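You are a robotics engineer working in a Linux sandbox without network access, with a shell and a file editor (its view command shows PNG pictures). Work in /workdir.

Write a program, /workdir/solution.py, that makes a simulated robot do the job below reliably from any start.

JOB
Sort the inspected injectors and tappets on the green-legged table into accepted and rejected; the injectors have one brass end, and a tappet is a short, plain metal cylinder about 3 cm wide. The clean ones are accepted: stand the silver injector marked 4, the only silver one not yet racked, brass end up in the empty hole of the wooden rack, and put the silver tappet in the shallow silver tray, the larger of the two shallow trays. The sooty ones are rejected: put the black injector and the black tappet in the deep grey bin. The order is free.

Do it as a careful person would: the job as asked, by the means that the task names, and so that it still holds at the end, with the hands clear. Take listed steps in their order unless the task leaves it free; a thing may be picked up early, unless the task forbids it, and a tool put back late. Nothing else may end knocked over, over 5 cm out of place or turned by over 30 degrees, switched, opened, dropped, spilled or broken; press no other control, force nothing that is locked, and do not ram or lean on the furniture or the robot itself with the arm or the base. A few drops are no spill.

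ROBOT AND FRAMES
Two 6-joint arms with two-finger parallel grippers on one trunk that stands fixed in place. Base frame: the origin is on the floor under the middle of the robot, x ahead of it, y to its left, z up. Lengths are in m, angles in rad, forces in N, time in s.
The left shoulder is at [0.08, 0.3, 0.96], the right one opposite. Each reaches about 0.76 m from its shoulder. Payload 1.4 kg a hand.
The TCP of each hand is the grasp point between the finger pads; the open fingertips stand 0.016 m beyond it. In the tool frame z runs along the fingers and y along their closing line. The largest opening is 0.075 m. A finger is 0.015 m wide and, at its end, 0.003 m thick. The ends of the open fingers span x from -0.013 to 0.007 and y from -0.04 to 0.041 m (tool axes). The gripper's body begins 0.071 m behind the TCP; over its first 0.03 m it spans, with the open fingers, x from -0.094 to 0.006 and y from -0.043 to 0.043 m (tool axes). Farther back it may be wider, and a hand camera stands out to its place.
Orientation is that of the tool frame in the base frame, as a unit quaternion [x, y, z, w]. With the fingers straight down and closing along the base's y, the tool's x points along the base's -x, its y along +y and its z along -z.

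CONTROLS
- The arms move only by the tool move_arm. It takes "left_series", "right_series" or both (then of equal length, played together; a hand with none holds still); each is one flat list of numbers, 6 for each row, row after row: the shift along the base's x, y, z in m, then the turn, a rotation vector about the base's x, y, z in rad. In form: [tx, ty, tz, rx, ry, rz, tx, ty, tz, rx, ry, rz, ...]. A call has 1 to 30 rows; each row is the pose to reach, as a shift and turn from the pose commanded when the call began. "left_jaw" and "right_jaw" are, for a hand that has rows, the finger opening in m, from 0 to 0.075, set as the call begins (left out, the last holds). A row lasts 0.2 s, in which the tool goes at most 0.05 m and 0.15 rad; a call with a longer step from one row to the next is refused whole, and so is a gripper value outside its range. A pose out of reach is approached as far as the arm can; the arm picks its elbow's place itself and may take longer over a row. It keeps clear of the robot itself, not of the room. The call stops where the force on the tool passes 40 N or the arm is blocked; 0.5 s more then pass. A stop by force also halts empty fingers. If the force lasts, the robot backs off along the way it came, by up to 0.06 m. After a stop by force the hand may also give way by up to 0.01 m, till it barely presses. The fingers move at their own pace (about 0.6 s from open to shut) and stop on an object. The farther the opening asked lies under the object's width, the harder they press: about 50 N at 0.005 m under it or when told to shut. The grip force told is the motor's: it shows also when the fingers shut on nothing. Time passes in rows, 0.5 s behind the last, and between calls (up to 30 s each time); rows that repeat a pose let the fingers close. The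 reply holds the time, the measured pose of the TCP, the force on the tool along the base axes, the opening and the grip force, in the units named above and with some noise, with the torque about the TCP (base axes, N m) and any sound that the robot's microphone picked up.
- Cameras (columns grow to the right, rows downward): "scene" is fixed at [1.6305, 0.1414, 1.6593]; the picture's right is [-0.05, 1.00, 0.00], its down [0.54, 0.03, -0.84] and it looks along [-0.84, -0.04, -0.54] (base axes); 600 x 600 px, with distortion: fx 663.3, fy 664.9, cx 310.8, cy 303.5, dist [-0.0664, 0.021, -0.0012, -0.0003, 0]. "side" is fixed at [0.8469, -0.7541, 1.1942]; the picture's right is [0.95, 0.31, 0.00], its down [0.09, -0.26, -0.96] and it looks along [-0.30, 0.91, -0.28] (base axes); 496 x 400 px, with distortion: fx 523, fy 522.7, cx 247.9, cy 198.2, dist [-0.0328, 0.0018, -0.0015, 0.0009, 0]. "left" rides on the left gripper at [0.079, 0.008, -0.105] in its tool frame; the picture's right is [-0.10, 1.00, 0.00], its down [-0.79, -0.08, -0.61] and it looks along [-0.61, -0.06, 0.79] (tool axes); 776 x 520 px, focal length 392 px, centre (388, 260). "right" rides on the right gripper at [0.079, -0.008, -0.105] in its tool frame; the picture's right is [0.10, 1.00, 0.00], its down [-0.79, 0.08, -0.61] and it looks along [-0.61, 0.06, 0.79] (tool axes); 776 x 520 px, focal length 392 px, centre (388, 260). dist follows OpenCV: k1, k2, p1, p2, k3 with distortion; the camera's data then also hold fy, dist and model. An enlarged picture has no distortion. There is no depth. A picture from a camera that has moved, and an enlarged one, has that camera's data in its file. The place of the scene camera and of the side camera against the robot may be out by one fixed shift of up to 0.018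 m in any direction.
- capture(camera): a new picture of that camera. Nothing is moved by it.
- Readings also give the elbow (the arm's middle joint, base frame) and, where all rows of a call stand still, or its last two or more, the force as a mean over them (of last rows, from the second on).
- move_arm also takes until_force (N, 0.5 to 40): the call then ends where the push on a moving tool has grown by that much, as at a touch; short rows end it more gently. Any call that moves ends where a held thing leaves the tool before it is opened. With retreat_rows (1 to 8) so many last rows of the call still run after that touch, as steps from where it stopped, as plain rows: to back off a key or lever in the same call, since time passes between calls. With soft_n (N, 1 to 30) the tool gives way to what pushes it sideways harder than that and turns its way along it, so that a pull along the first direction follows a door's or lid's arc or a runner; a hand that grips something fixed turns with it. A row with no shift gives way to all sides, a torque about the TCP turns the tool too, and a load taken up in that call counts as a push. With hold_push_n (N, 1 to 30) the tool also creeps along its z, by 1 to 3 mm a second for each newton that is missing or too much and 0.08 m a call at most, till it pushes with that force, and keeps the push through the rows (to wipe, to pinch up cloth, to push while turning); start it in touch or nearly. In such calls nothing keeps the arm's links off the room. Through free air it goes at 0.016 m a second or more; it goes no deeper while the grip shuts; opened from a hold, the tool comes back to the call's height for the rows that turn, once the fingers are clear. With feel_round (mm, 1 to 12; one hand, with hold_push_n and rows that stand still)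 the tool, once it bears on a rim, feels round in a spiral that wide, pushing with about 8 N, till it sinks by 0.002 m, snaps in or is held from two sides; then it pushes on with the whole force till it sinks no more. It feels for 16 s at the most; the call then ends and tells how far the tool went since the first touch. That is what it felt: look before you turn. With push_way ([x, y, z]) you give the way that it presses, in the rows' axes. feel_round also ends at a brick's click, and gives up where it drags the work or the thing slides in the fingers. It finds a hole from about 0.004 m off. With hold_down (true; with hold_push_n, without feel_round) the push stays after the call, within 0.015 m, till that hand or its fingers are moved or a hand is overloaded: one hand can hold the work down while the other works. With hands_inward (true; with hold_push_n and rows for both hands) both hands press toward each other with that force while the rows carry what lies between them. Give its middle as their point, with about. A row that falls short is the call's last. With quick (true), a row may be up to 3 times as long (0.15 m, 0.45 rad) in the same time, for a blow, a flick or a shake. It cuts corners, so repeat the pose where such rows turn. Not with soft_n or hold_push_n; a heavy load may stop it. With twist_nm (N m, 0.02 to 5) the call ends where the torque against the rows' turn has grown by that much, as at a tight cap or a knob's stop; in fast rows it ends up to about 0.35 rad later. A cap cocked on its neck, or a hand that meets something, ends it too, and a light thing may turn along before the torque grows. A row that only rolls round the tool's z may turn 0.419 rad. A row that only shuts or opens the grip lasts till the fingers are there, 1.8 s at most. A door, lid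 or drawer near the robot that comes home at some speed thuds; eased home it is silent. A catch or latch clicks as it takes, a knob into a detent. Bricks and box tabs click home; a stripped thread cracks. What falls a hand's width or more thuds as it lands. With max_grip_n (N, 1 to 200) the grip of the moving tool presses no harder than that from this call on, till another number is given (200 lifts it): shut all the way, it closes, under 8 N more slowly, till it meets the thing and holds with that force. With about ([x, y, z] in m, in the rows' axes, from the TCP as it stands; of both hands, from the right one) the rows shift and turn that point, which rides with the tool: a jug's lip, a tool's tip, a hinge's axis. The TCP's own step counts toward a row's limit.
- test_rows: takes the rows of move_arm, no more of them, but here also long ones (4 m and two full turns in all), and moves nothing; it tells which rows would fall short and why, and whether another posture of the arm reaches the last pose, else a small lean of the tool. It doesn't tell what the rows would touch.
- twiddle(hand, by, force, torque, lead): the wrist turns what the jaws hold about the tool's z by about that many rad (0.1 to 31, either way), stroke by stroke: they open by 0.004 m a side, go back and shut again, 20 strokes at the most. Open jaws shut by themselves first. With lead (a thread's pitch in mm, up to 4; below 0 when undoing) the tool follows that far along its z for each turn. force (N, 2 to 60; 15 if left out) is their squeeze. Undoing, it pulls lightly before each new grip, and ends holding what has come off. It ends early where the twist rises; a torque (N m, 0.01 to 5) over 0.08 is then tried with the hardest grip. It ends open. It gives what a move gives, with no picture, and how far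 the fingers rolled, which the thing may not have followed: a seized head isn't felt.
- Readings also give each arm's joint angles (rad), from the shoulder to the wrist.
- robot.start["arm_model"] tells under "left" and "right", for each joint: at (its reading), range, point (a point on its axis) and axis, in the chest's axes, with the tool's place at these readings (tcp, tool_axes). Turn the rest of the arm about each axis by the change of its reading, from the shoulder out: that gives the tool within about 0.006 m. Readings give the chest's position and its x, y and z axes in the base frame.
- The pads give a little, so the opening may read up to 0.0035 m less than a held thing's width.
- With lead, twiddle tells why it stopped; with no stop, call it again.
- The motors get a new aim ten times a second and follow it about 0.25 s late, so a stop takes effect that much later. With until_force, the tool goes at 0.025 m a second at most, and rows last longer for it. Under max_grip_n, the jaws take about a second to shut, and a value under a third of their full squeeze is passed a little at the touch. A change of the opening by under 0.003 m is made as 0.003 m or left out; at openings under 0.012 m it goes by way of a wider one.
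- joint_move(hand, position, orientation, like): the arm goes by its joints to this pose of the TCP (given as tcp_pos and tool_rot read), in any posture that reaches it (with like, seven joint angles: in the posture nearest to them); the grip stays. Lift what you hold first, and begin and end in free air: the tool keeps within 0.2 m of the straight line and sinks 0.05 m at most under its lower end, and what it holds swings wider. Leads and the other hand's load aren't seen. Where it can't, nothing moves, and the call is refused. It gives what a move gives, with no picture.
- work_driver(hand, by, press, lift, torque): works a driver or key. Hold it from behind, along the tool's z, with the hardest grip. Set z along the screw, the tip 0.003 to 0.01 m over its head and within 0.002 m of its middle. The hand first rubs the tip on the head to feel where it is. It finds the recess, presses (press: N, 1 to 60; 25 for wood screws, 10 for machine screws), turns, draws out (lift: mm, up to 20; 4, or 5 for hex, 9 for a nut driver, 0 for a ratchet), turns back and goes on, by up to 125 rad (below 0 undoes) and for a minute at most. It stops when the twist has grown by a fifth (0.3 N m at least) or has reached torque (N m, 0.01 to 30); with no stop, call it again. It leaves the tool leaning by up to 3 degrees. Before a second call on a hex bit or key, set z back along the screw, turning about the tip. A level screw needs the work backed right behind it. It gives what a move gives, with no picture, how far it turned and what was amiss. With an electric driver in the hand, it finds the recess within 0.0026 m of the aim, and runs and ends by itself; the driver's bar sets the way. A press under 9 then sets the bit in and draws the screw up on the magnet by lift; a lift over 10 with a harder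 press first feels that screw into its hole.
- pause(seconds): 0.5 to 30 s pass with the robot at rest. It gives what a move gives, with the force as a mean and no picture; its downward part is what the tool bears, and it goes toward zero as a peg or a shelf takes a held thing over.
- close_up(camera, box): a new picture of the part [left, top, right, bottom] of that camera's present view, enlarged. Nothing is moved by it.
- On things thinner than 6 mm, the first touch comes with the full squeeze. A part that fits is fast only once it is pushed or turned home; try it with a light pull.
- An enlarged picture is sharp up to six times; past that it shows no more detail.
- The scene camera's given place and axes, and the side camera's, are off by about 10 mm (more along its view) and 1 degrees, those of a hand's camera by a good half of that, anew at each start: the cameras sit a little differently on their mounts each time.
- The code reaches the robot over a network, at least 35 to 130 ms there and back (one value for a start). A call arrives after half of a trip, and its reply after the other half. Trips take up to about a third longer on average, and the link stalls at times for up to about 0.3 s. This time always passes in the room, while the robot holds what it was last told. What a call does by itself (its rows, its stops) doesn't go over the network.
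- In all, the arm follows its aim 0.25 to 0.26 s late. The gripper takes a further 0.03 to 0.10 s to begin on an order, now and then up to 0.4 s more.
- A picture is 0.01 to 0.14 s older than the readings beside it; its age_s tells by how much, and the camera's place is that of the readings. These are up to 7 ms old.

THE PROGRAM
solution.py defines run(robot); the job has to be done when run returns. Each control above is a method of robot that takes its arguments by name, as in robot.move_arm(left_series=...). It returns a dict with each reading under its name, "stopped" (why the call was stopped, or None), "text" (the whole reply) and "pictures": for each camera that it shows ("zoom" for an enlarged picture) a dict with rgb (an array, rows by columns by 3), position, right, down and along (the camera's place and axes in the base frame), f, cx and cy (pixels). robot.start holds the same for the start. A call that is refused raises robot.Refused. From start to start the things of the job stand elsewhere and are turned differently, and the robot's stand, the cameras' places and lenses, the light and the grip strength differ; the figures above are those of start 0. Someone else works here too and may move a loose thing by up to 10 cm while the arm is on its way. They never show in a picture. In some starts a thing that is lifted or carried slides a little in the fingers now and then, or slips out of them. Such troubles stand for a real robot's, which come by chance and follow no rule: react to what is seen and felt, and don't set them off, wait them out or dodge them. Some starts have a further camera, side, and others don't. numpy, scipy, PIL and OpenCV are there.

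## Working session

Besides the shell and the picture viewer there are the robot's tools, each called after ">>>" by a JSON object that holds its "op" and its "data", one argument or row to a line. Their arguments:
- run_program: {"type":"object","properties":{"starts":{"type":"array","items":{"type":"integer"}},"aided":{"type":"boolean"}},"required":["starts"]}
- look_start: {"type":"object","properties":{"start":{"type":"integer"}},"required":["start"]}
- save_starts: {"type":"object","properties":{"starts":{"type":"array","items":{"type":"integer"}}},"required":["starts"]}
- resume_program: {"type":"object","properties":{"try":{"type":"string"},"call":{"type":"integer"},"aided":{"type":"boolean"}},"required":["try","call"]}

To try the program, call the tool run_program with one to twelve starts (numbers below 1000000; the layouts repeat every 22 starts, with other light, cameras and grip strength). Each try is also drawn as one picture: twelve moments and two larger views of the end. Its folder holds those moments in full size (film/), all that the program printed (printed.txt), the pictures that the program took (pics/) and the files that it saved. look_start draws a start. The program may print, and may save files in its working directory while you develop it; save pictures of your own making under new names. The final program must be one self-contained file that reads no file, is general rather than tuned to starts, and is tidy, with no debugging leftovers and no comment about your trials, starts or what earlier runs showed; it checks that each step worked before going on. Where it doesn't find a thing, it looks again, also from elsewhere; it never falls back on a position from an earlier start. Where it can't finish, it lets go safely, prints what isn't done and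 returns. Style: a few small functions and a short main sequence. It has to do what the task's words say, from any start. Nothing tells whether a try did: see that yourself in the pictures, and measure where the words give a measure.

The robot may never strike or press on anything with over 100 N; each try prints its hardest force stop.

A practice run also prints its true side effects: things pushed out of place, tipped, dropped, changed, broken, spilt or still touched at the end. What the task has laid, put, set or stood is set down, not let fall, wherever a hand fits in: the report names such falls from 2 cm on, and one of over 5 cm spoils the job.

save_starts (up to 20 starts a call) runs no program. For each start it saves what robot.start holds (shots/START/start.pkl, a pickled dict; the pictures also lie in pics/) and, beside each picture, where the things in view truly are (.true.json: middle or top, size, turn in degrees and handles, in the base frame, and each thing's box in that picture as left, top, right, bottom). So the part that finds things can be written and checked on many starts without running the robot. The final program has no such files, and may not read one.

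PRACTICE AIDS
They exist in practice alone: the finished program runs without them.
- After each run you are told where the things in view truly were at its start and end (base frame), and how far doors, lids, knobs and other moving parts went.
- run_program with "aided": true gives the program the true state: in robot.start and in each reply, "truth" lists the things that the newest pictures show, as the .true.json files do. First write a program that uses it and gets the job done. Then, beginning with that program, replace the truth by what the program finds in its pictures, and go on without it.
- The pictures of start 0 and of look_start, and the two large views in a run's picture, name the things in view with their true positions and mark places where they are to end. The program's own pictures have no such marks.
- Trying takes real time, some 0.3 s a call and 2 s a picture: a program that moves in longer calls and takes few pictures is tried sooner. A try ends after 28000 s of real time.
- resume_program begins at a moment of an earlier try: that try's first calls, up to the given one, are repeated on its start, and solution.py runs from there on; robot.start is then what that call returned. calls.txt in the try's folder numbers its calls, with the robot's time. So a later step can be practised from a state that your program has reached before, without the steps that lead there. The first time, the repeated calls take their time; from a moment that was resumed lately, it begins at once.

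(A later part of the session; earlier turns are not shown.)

>>> {"op": "run_program", "data": {
  "starts": [361,362,363,364,365,366,367,368,369,370,371]
}}

```text
start 361: the program ran to its end; ended at 397 s after 135 calls; force stops 0; side effects: none; picture: runs/032_start361/film.png
truly, at the start (base frame, m): diesel injector middle [0.598, -0.022, 0.902], turned 136.0 degrees; injector rack fourth hole top [0.69, -0.017, 0.855], turned -90.0 degrees; bucket tappet middle [0.559, 0.256, 0.862], turned -120.0 degrees; tappet tray middle [0.72, 0.28, 0.861], turned -90.0 degrees; sooty injector middle [0.528, -0.142, 0.864], turned -37.0 degrees; parts bin middle [0.715, -0.15, 0.885], turned -180.0 degrees; sooty tappet middle [0.507, -0.338, 0.862], turned -71.0 degrees; diesel injector middle [0.69, 0.127, 0.908], turned 180.0 degrees; diesel injector middle [0.69, 0.079, 0.908], turned -180.0 degrees; injector rack middle [0.69, 0.055, 0.875], turned -90.0 degrees; diesel injector middle [0.69, 0.031, 0.908], turned -180.0 degrees
truly, at the end (base frame, m): diesel injector middle [0.689, -0.017, 0.908], turned 126.0 degrees; injector rack fourth hole top [0.69, -0.017, 0.855], turned -90.0 degrees; bucket tappet middle [0.697, 0.273, 0.865], turned -115.0 degrees; tappet tray middle [0.72, 0.28, 0.861], turned -90.0 degrees; sooty injector middle [0.704, -0.171, 0.867], turned 0.0 degrees; parts bin middle [0.715, -0.15, 0.885], turned -180.0 degrees; sooty tappet middle [0.716, -0.109, 0.865], turned -59.0 degrees; diesel injector middle [0.69, 0.127, 0.908], turned 180.0 degrees; diesel injector middle [0.69, 0.079, 0.908], turned 180.0 degrees; diesel injector middle [0.69, 0.031, 0.908], turned 180.0 degrees; injector rack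 middle [0.69, 0.055, 0.875], turned -90.0 degrees; m-ten bolt middle [0.83, 0.17, 0.868], turned -90.0 degrees; m-ten bolt middle [0.83, 0.125, 0.868], turned -90.0 degrees
the silver injector is in the rack
the black injector is in the bin
the black tappet is in the bin
the silver tappet is in the tray

start 362: the program ran to its end; ended at 426 s after 137 calls; force stops 0; side effects: none; picture: runs/032_start362/film.png
truly, at the start (base frame, m): diesel injector middle [0.582, -0.068, 0.902], turned 55.0 degrees; injector rack fourth hole top [0.69, -0.017, 0.855], turned -90.0 degrees; bucket tappet middle [0.59, 0.296, 0.862], turned -138.0 degrees; tappet tray middle [0.72, 0.28, 0.861], turned -90.0 degrees; sooty injector middle [0.529, -0.162, 0.864], turned -20.0 degrees; parts bin middle [0.715, -0.15, 0.885], turned -180.0 degrees; sooty tappet middle [0.605, -0.366, 0.862], turned 16.0 degrees; diesel injector middle [0.69, 0.127, 0.908], turned 180.0 degrees; diesel injector middle [0.69, 0.079, 0.908], turned -180.0 degrees; injector rack middle [0.69, 0.055, 0.875], turned -90.0 degrees; diesel injector middle [0.69, 0.031, 0.908], turned -180.0 degrees
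truly, at the end (base frame, m): diesel injector middle [0.689, -0.017, 0.908], turned 45.0 degrees; injector rack fourth hole top [0.69, -0.017, 0.855], turned -90.0 degrees; bucket tappet middle [0.706, 0.298, 0.865], turned -154.0 degrees; tappet tray middle [0.72, 0.28, 0.861], turned -90.0 degrees; sooty injector middle [0.706, -0.147, 0.866], turned -11.0 degrees; parts bin middle [0.715, -0.15, 0.885], turned 180.0 degrees; sooty tappet middle [0.736, -0.079, 0.869], turned -166.0 degrees; diesel injector middle [0.69, 0.127, 0.908], turned 180.0 degrees; diesel injector middle [0.69, 0.079, 0.908], turned -180.0 degrees; diesel injector middle [0.69, 0.031, 0.908], turned -180.0 degrees; injector rack middle [0.69, 0.055, 0.875], turned -90.0 degrees; m-ten bolt middle [0.83, 0.17, 0.868], turned -90.0 degrees; m-ten bolt middle [0.83, 0.125, 0.868], turned -90.0 degrees
the silver injector is in the rack
the black injector is in the bin
the black tappet is in the bin
the silver tappet is in the tray

start 363: the program ran to its end; ended at 393 s after 140 calls; force stops 0; side effects: none; picture: runs/032_start363/film.png
truly, at the start (base frame, m): diesel injector middle [0.507, 0.027, 0.902], turned 1.0 degrees; injector rack fourth hole top [0.69, 0.033, 0.855], turned -90.0 degrees; bucket tappet middle [0.586, 0.184, 0.862], turned -110.0 degrees; tappet tray middle [0.7, 0.381, 0.861], turned 78.0 degrees; sooty injector middle [0.572, -0.08, 0.864], turned -87.0 degrees; parts bin middle [0.715, -0.1, 0.885], turned -180.0 degrees; sooty tappet middle [0.519, -0.328, 0.862], turned -102.0 degrees; diesel injector middle [0.69, 0.177, 0.908], turned 180.0 degrees; diesel injector middle [0.69, 0.129, 0.908], turned -180.0 degrees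; injector rack middle [0.69, 0.105, 0.875], turned -90.0 degrees; diesel injector middle [0.69, 0.081, 0.908], turned -180.0 degrees; m-ten bolt middle [0.83, 0.22, 0.868], turned -90.0 degrees
truly, at the end (base frame, m): diesel injector middle [0.689, 0.033, 0.908], turned 41.0 degrees; injector rack fourth hole top [0.69, 0.033, 0.855], turned -90.0 degrees; bucket tappet middle [0.697, 0.359, 0.865], turned -100.0 degrees; tappet tray middle [0.7, 0.381, 0.861], turned 79.0 degrees; sooty injector middle [0.731, -0.123, 0.867], turned -171.0 degrees; parts bin middle [0.715, -0.1, 0.885], turned -180.0 degrees; sooty tappet middle [0.715, -0.068, 0.865], turned -71.0 degrees; diesel injector middle [0.69, 0.177, 0.908], turned 180.0 degrees; diesel injector middle [0.69, 0.129, 0.908], turned 180.0 degrees; diesel injector middle [0.69, 0.081, 0.908], turned 180.0 degrees; injector rack middle [0.69, 0.105, 0.875], turned -90.0 degrees; m-ten bolt middle [0.83, 0.175, 0.868], turned -90.0 degrees; m-ten bolt middle [0.83, 0.22, 0.868], turned -90.0 degrees
the black tappet is not where it was
the silver injector is in the rack
the black injector is in the bin
the black tappet is in the bin
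the silver tappet is in the tray

start 364: the program ran to its end; ended at 449 s after 152 calls; force stops 0; side effects: none; picture: runs/032_start364/film.png
truly, at the start (base frame, m): diesel injector middle [0.595, -0.051, 0.902], turned 40.0 degrees; injector rack fourth hole top [0.69, -0.017, 0.855], turned -90.0 degrees; bucket tappet middle [0.542, 0.24, 0.862], turned 92.0 degrees; tappet tray middle [0.72, 0.28, 0.861], turned -90.0 degrees; sooty injector middle [0.547, -0.161, 0.864], turned -75.0 degrees; parts bin middle [0.715, -0.15, 0.885], turned -180.0 degrees; sooty tappet middle [0.563, -0.38, 0.862], turned 122.0 degrees; diesel injector middle [0.69, 0.127, 0.908], turned 180.0 degrees; diesel injector middle [0.69, 0.079, 0.908], turned -180.0 degrees; injector rack middle [0.69, 0.055, 0.875], turned -90.0 degrees; diesel injector middle [0.69, 0.031, 0.908], turned -180.0 degrees; m-ten bolt middle [0.83, 0.17, 0.868], turned -90.0 degrees
truly, at the end (base frame, m): diesel injector middle [0.691, -0.017, 0.908], turned 30.0 degrees; injector rack fourth hole top [0.69, -0.017, 0.855], turned -90.0 degrees; bucket tappet middle [0.711, 0.283, 0.865], turned 107.0 degrees; tappet tray middle [0.72, 0.28, 0.861], turned -90.0 degrees; sooty injector middle [0.705, -0.162, 0.866], turned 10.0 degrees; parts bin middle [0.715, -0.15, 0.885], turned 180.0 degrees; sooty tappet middle [0.719, -0.096, 0.865], turned 141.0 degrees; diesel injector middle [0.69, 0.127, 0.908], turned -180.0 degrees; diesel injector middle [0.69, 0.079, 0.908], turned -180.0 degrees; diesel injector middle [0.69, 0.031, 0.908], turned -180.0 degrees; injector rack middle [0.69, 0.055, 0.875], turned -90.0 degrees; m-ten bolt middle [0.83,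 0.17, 0.868], turned -90.0 degrees; m-ten bolt middle [0.83, 0.125, 0.868], turned -90.0 degrees; spanner middle [0.84, -0.082, 0.853], turned -78.0 degrees
the black tappet is not where it was
the silver injector is in the rack
the black injector is in the bin
the black tappet is in the bin
the silver tappet is in the tray

start 365: the program ran to its end; ended at 401 s after 157 calls; force stops 0; side effects: none; picture: runs/032_start365/film.png
truly, at the start (base frame, m): diesel injector middle [0.54, -0.071, 0.902], turned 57.0 degrees; injector rack fourth hole top [0.69, -0.067, 0.855], turned -90.0 degrees; bucket tappet middle [0.645, 0.157, 0.862], turned -10.0 degrees; tappet tray middle [0.604, 0.322, 0.861], turned 31.0 degrees; sooty injector middle [0.557, -0.164, 0.864], turned -69.0 degrees; parts bin middle [0.715, -0.2, 0.885], turned -180.0 degrees; sooty tappet middle [0.526, -0.395, 0.862], turned -99.0 degrees; diesel injector middle [0.69, 0.077, 0.908], turned 180.0 degrees; diesel injector middle [0.69, 0.029, 0.908], turned -180.0 degrees; diesel injector middle [0.69, -0.019, 0.908], turned -180.0 degrees; injector rack middle [0.69, 0.005, 0.875], turned -90.0 degrees
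truly, at the end (base frame, m): diesel injector middle [0.689, -0.068, 0.908], turned 34.0 degrees; injector rack fourth hole top [0.69, -0.067, 0.855], turned -90.0 degrees; bucket tappet middle [0.603, 0.323, 0.865], turned 42.0 degrees; tappet tray middle [0.604, 0.322, 0.861], turned 31.0 degrees; sooty injector middle [0.718, -0.277, 0.867], turned 3.0 degrees; parts bin middle [0.723, -0.279, 0.885], turned -177.0 degrees; sooty tappet middle [0.728, -0.226, 0.865], turned -47.0 degrees; diesel injector middle [0.69, 0.077, 0.908], turned -180.0 degrees; diesel injector middle [0.69, 0.029, 0.908], turned -180.0 degrees; diesel injector middle [0.69, -0.019, 0.908], turned -180.0 degrees; injector rack middle [0.69, 0.005, 0.875], turned -90.0 degrees; m-ten bolt middle [0.83, 0.12, 0.868], turned -90.0 degrees
the bin is not where it was
the silver injector is in the rack
the black injector is in the bin
the black tappet is in the bin
the silver tappet is in the tray

start 366: the program ran to its end; ended at 422 s after 158 calls; force stops 0; side effects: none; picture: runs/032_start366/film.png
truly, at the start (base frame, m): diesel injector middle [0.582, -0.031, 0.902], turned -14.0 degrees; injector rack fourth hole top [0.69, -0.017, 0.855], turned -90.0 degrees; bucket tappet middle [0.507, 0.305, 0.862], turned -82.0 degrees; tappet tray middle [0.72, 0.28, 0.861], turned -90.0 degrees; sooty injector middle [0.548, -0.173, 0.864], turned -14.0 degrees; parts bin middle [0.715, -0.15, 0.885], turned -180.0 degrees; sooty tappet middle [0.61, -0.314, 0.862], turned 156.0 degrees; diesel injector middle [0.69, 0.127, 0.908], turned 180.0 degrees; diesel injector middle [0.69, 0.079, 0.908], turned -180.0 degrees; injector rack middle [0.69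, 0.055, 0.875], turned -90.0 degrees; diesel injector middle [0.69, 0.031, 0.908], turned -180.0 degrees
truly, at the end (base frame, m): diesel injector middle [0.69, -0.017, 0.908], turned -35.0 degrees; injector rack fourth hole top [0.69, -0.017, 0.855], turned -90.0 degrees; bucket tappet middle [0.698, 0.272, 0.865], turned -91.0 degrees; tappet tray middle [0.72, 0.28, 0.861], turned -90.0 degrees; sooty injector middle [0.708, -0.16, 0.866], turned -11.0 degrees; parts bin middle [0.715, -0.15, 0.885], turned 180.0 degrees; sooty tappet middle [0.725, -0.107, 0.865], turned 176.0 degrees; diesel injector middle [0.69, 0.127, 0.908], turned -180.0 degrees; diesel injector middle [0.69, 0.079, 0.908], turned -180.0 degrees; diesel injector middle [0.69, 0.031, 0.908], turned -180.0 degrees; injector rack middle [0.69, 0.055, 0.875], turned -90.0 degrees; m-ten bolt middle [0.83, 0.17, 0.868], turned -90.0 degrees; m-ten bolt middle [0.83, 0.125, 0.868], turned -90.0 degrees
the black injector has slid in the fingers
the silver injector is in the rack
the black injector is in the bin
the black tappet is in the bin
the silver tappet is in the tray

start 367: the program ran to its end; ended at 351 s after 137 calls; force stops 0; side effects: none; picture: runs/032_start367/film.png
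truly, at the start (base frame, m): diesel injector middle [0.547, -0.063, 0.902], turned -88.0 degrees; injector rack fourth hole top [0.69, -0.067, 0.855], turned -90.0 degrees; bucket tappet middle [0.608, 0.073, 0.862], turned 1.0 degrees; tappet tray middle [0.644, 0.309, 0.861], turned -97.0 degrees; sooty injector middle [0.537, -0.148, 0.864], turned -131.0 degrees; parts bin middle [0.715, -0.2, 0.885], turned -180.0 degrees; sooty tappet middle [0.565, -0.369, 0.862], turned 25.0 degrees; diesel injector middle [0.69, 0.077, 0.908], turned 180.0 degrees; diesel injector middle [0.69, 0.029, 0.908], turned -180.0 degrees; diesel injector middle [0.69, -0.019, 0.908], turned -180.0 degrees; injector rack middle [0.69, 0.005, 0.875], turned -90.0 degrees
truly, at the end (base frame, m): diesel injector middle [0.688, -0.068, 0.908], turned -108.0 degrees; injector rack fourth hole top [0.69, -0.067, 0.855], turned -90.0 degrees; bucket tappet middle [0.641, 0.308, 0.865], turned 26.0 degrees; tappet tray middle [0.644, 0.309, 0.861], turned -97.0 degrees; sooty injector middle [0.721, -0.187, 0.867], turned -169.0 degrees; parts bin middle [0.715, -0.2, 0.885], turned -180.0 degrees; sooty tappet middle [0.713, -0.252, 0.865], turned 37.0 degrees; diesel injector middle [0.69, 0.077, 0.908], turned 180.0 degrees; diesel injector middle [0.69, -0.019, 0.908], turned 180.0 degrees; diesel injector middle [0.69, 0.029, 0.908], turned 180.0 degrees; injector rack middle [0.69, 0.005, 0.875], turned -90.0 degrees; m-ten bolt middle [0.83, 0.12, 0.868], turned -90.0 degrees; m-ten bolt middle [0.83, 0.075, 0.868], turned -90.0 degrees; spanner middle [0.84, -0.132, 0.853], turned -78.0 degrees
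the silver injector is in the rack
the black injector is in the bin
the black tappet is in the bin
the silver tappet is in the tray

start 368: the program ran to its end; ended at 415 s after 137 calls; force stops 0; side effects: none; picture: runs/032_start368/film.png
truly, at the start (base frame, m): diesel injector middle [0.509, -0.044, 0.902], turned -126.0 degrees; injector rack fourth hole top [0.69, -0.017, 0.855], turned -90.0 degrees; bucket tappet middle [0.605, 0.18, 0.862], turned 86.0 degrees; tappet tray middle [0.661, 0.375, 0.861], turned 69.0 degrees; sooty injector middle [0.538, -0.149, 0.864], turned -58.0 degrees; parts bin middle [0.715, -0.15, 0.885], turned -180.0 degrees; sooty tappet middle [0.559, -0.341, 0.862], turned -176.0 degrees; diesel injector middle [0.69, 0.127, 0.908], turned 180.0 degrees; diesel injector middle [0.69, 0.079, 0.908], turned -180.0 degrees; injector rack middle [0.69, 0.055, 0.875], turned -90.0 degrees; diesel injector middle [0.69, 0.031, 0.908], turned -180.0 degrees
truly, at the end (base frame, m): diesel injector middle [0.69, -0.017, 0.908], turned -147.0 degrees; injector rack fourth hole top [0.69, -0.017, 0.855], turned -90.0 degrees; bucket tappet middle [0.66, 0.376, 0.865], turned 109.0 degrees; tappet tray middle [0.661, 0.375, 0.861], turned 69.0 degrees; sooty injector middle [0.707, -0.189, 0.867], turned 6.0 degrees; parts bin middle [0.715, -0.15, 0.885], turned -180.0 degrees; sooty tappet middle [0.725, -0.125, 0.865], turned -154.0 degrees; diesel injector middle [0.69, 0.127, 0.908], turned 180.0 degrees; diesel injector middle [0.69, 0.079, 0.908], turned 180.0 degrees; diesel injector middle [0.69, 0.031, 0.908], turned 180.0 degrees; injector rack middle [0.69, 0.055, 0.875], turned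 -90.0 degrees; m-ten bolt middle [0.83, 0.17, 0.868], turned -90.0 degrees; m-ten bolt middle [0.83, 0.125, 0.868], turned -90.0 degrees
the silver injector is in the rack
the black injector is in the bin
the black tappet is in the bin
the silver tappet is in the tray

start 369: the program ran to its end; ended at 446 s after 155 calls; force stops 0; side effects: none; picture: runs/032_start369/film.png
truly, at the start (base frame, m): diesel injector middle [0.597, -0.084, 0.902], turned 98.0 degrees; injector rack fourth hole top [0.69, -0.067, 0.855], turned -90.0 degrees; bucket tappet middle [0.591, 0.048, 0.862], turned -8.0 degrees; tappet tray middle [0.625, 0.335, 0.861], turned -136.0 degrees; sooty injector middle [0.545, -0.068, 0.864], turned 83.0 degrees; parts bin middle [0.715, -0.2, 0.885], turned -180.0 degrees; sooty tappet middle [0.536, -0.388, 0.862], turned 2.0 degrees; diesel injector middle [0.69, 0.077, 0.908], turned 180.0 degrees; diesel injector middle [0.69, 0.029, 0.908], turned -180.0 degrees; diesel injector middle [0.69, -0.019, 0.908], turned -180.0 degrees; injector rack middle [0.69, 0.005, 0.875], turned -90.0 degrees
truly, at the end (base frame, m): diesel injector middle [0.689, -0.068, 0.908], turned 95.0 degrees; injector rack fourth hole top [0.69, -0.067, 0.855], turned -90.0 degrees; bucket tappet middle [0.625, 0.337, 0.865], turned 15.0 degrees; tappet tray middle [0.625, 0.335, 0.861], turned -136.0 degrees; sooty injector middle [0.663, -0.191, 0.867], turned -14.0 degrees; parts bin middle [0.665, -0.209, 0.885], turned -179.0 degrees; sooty tappet middle [0.671, -0.253, 0.865], turned 8.0 degrees; diesel injector middle [0.69, 0.077, 0.908], turned 180.0 degrees; diesel injector middle [0.69, 0.029, 0.908], turned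 180.0 degrees; diesel injector middle [0.69, -0.019, 0.908], turned 180.0 degrees; injector rack middle [0.69, 0.005, 0.875], turned -90.0 degrees; m-ten bolt middle [0.83, 0.12, 0.868], turned -90.0 degrees
the bin is not where it was
the black tappet slipped out of the fingers
the silver injector is in the rack
the black injector is in the bin
the black tappet is in the bin
the silver tappet is in the tray

start 370: the program ran to its end; ended at 387 s after 135 calls; force stops 0; side effects: none; picture: runs/032_start370/film.png
truly, at the start (base frame, m): diesel injector middle [0.55, -0.126, 0.902], turned -44.0 degrees; injector rack fourth hole top [0.69, -0.067, 0.855], turned -90.0 degrees; bucket tappet middle [0.576, 0.281, 0.862], turned -88.0 degrees; tappet tray middle [0.72, 0.23, 0.861], turned -90.0 degrees; sooty injector middle [0.554, -0.183, 0.864], turned 11.0 degrees; parts bin middle [0.715, -0.2, 0.885], turned -180.0 degrees; sooty tappet middle [0.599, -0.408, 0.862], turned 152.0 degrees; diesel injector middle [0.69, 0.077, 0.908], turned 180.0 degrees; diesel injector middle [0.69, 0.029, 0.908], turned -180.0 degrees; diesel injector middle [0.69, -0.019, 0.908], turned -180.0 degrees; injector rack middle [0.69, 0.005, 0.875], turned -90.0 degrees
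truly, at the end (base frame, m): diesel injector middle [0.689, -0.067, 0.908], turned -55.0 degrees; injector rack fourth hole top [0.69, -0.067, 0.855], turned -90.0 degrees; bucket tappet middle [0.701, 0.227, 0.865], turned -89.0 degrees; tappet tray middle [0.72, 0.23, 0.861], turned -90.0 degrees; sooty injector middle [0.704, -0.198, 0.867], turned -5.0 degrees; parts bin middle [0.715, -0.2, 0.885], turned 180.0 degrees; sooty tappet middle [0.721, -0.14, 0.865], turned -175.0 degrees; diesel injector middle [0.69, 0.077, 0.908], turned 180.0 degrees; diesel injector middle [0.69, 0.029, 0.908], turned 180.0 degrees; diesel injector middle [0.69, -0.019, 0.908], turned 180.0 degrees; injector rack middle [0.69, 0.005, 0.875], turned -90.0 degrees; m-ten bolt middle [0.83, 0.12, 0.868], turned -90.0 degrees
the silver injector is in the rack
the black injector is in the bin
the black tappet is in the bin
the silver tappet is in the tray

start 371: the program ran to its end; ended at 416 s after 171 calls; force stops 0; side effects: none; picture: runs/032_start371/film.png
truly, at the start (base frame, m): diesel injector middle [0.642, -0.096, 0.902], turned 47.0 degrees; injector rack fourth hole top [0.74, -0.067, 0.855], turned -90.0 degrees; bucket tappet middle [0.659, 0.257, 0.862], turned 147.0 degrees; tappet tray middle [0.77, 0.23, 0.861], turned -90.0 degrees; sooty injector middle [0.592, -0.245, 0.864], turned -169.0 degrees; parts bin middle [0.765, -0.2, 0.885], turned -180.0 degrees; sooty tappet middle [0.627, -0.348, 0.862], turned 155.0 degrees; diesel injector middle [0.74, 0.077, 0.908], turned 180.0 degrees; diesel injector middle [0.74, 0.029, 0.908], turned -180.0 degrees; diesel injector middle [0.74, -0.019, 0.908], turned -180.0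 degrees
truly, at the end (base frame, m): diesel injector middle [0.738, -0.068, 0.908], turned 32.0 degrees; injector rack fourth hole top [0.74, -0.067, 0.855], turned -90.0 degrees; bucket tappet middle [0.73, 0.297, 0.865], turned 147.0 degrees; tappet tray middle [0.77, 0.23, 0.861], turned -90.0 degrees; sooty injector middle [0.769, -0.205, 0.867], turned 176.0 degrees; parts bin middle [0.764, -0.2, 0.885], turned -180.0 degrees; sooty tappet middle [0.757, -0.251, 0.865], turned 180.0 degrees; diesel injector middle [0.74, 0.077, 0.908], turned -180.0 degrees; diesel injector middle [0.74, 0.029, 0.908], turned -180.0 degrees; diesel injector middle [0.74, -0.019, 0.908], turned -180.0 degrees; injector rack middle [0.74, 0.005, 0.875], turned -90.0 degrees
the bin is not where it was
the silver tappet is not where it was
the black tappet is not where it was
the silver injector is in the rack
the black injector is in the bin
the black tappet is in the bin
the silver tappet is in the tray
```

View /workdir/runs/032_start371/film.png

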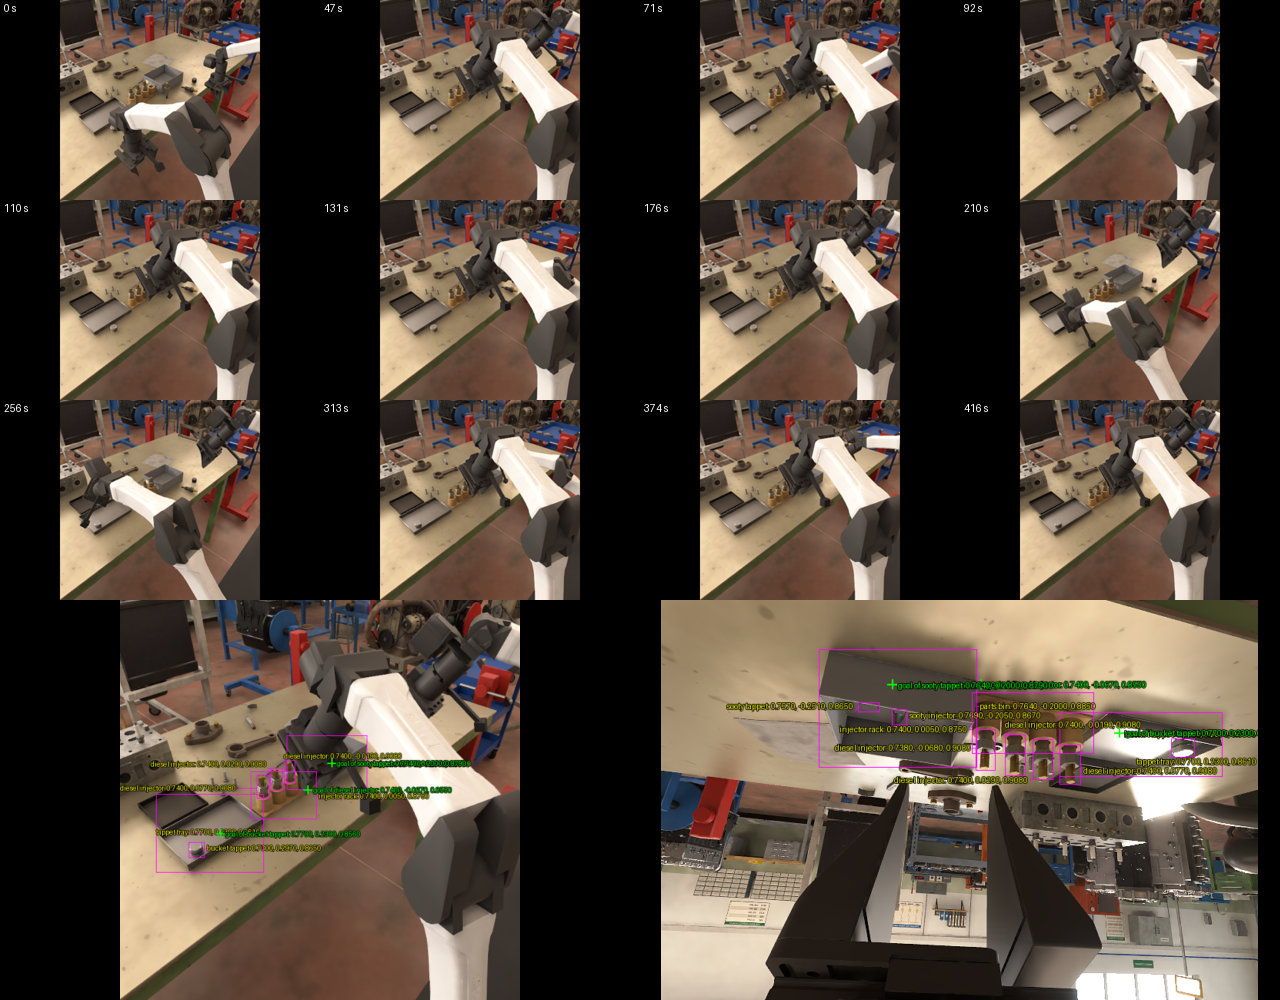

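View /workdir/runs/032_start362/film.png

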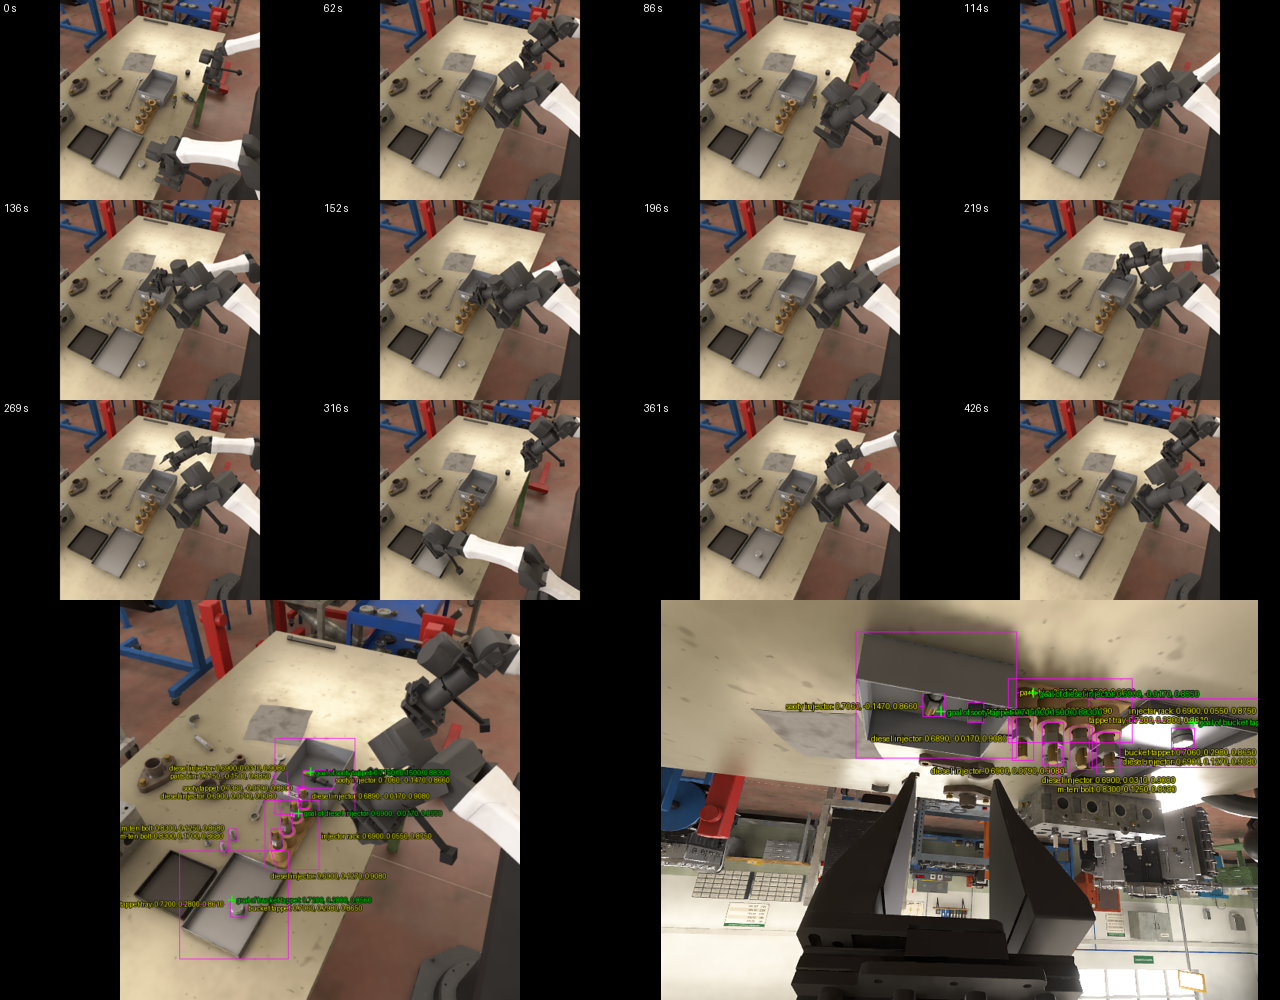

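```bash
cd /workdir && md5sum solution.py runs/031_start350/solution.py runs/032_start371/solution.py && grep -nE "^import|^from" solution.py && grep -ciE "truth|pickle|open\(|imwrite|start [0-9]|debug" solution.py
```

```text
bed1d71ca600e1f9825c743f71e89549  solution.py
bed1d71ca600e1f9825c743f71e89549  runs/031_start350/solution.py
bed1d71ca600e1f9825c743f71e89549  runs/032_start371/solution.py
7:import copy
8:import itertools
10:import cv2
11:import numpy as np
12:from scipy.spatial.transform import Rotation
0
```

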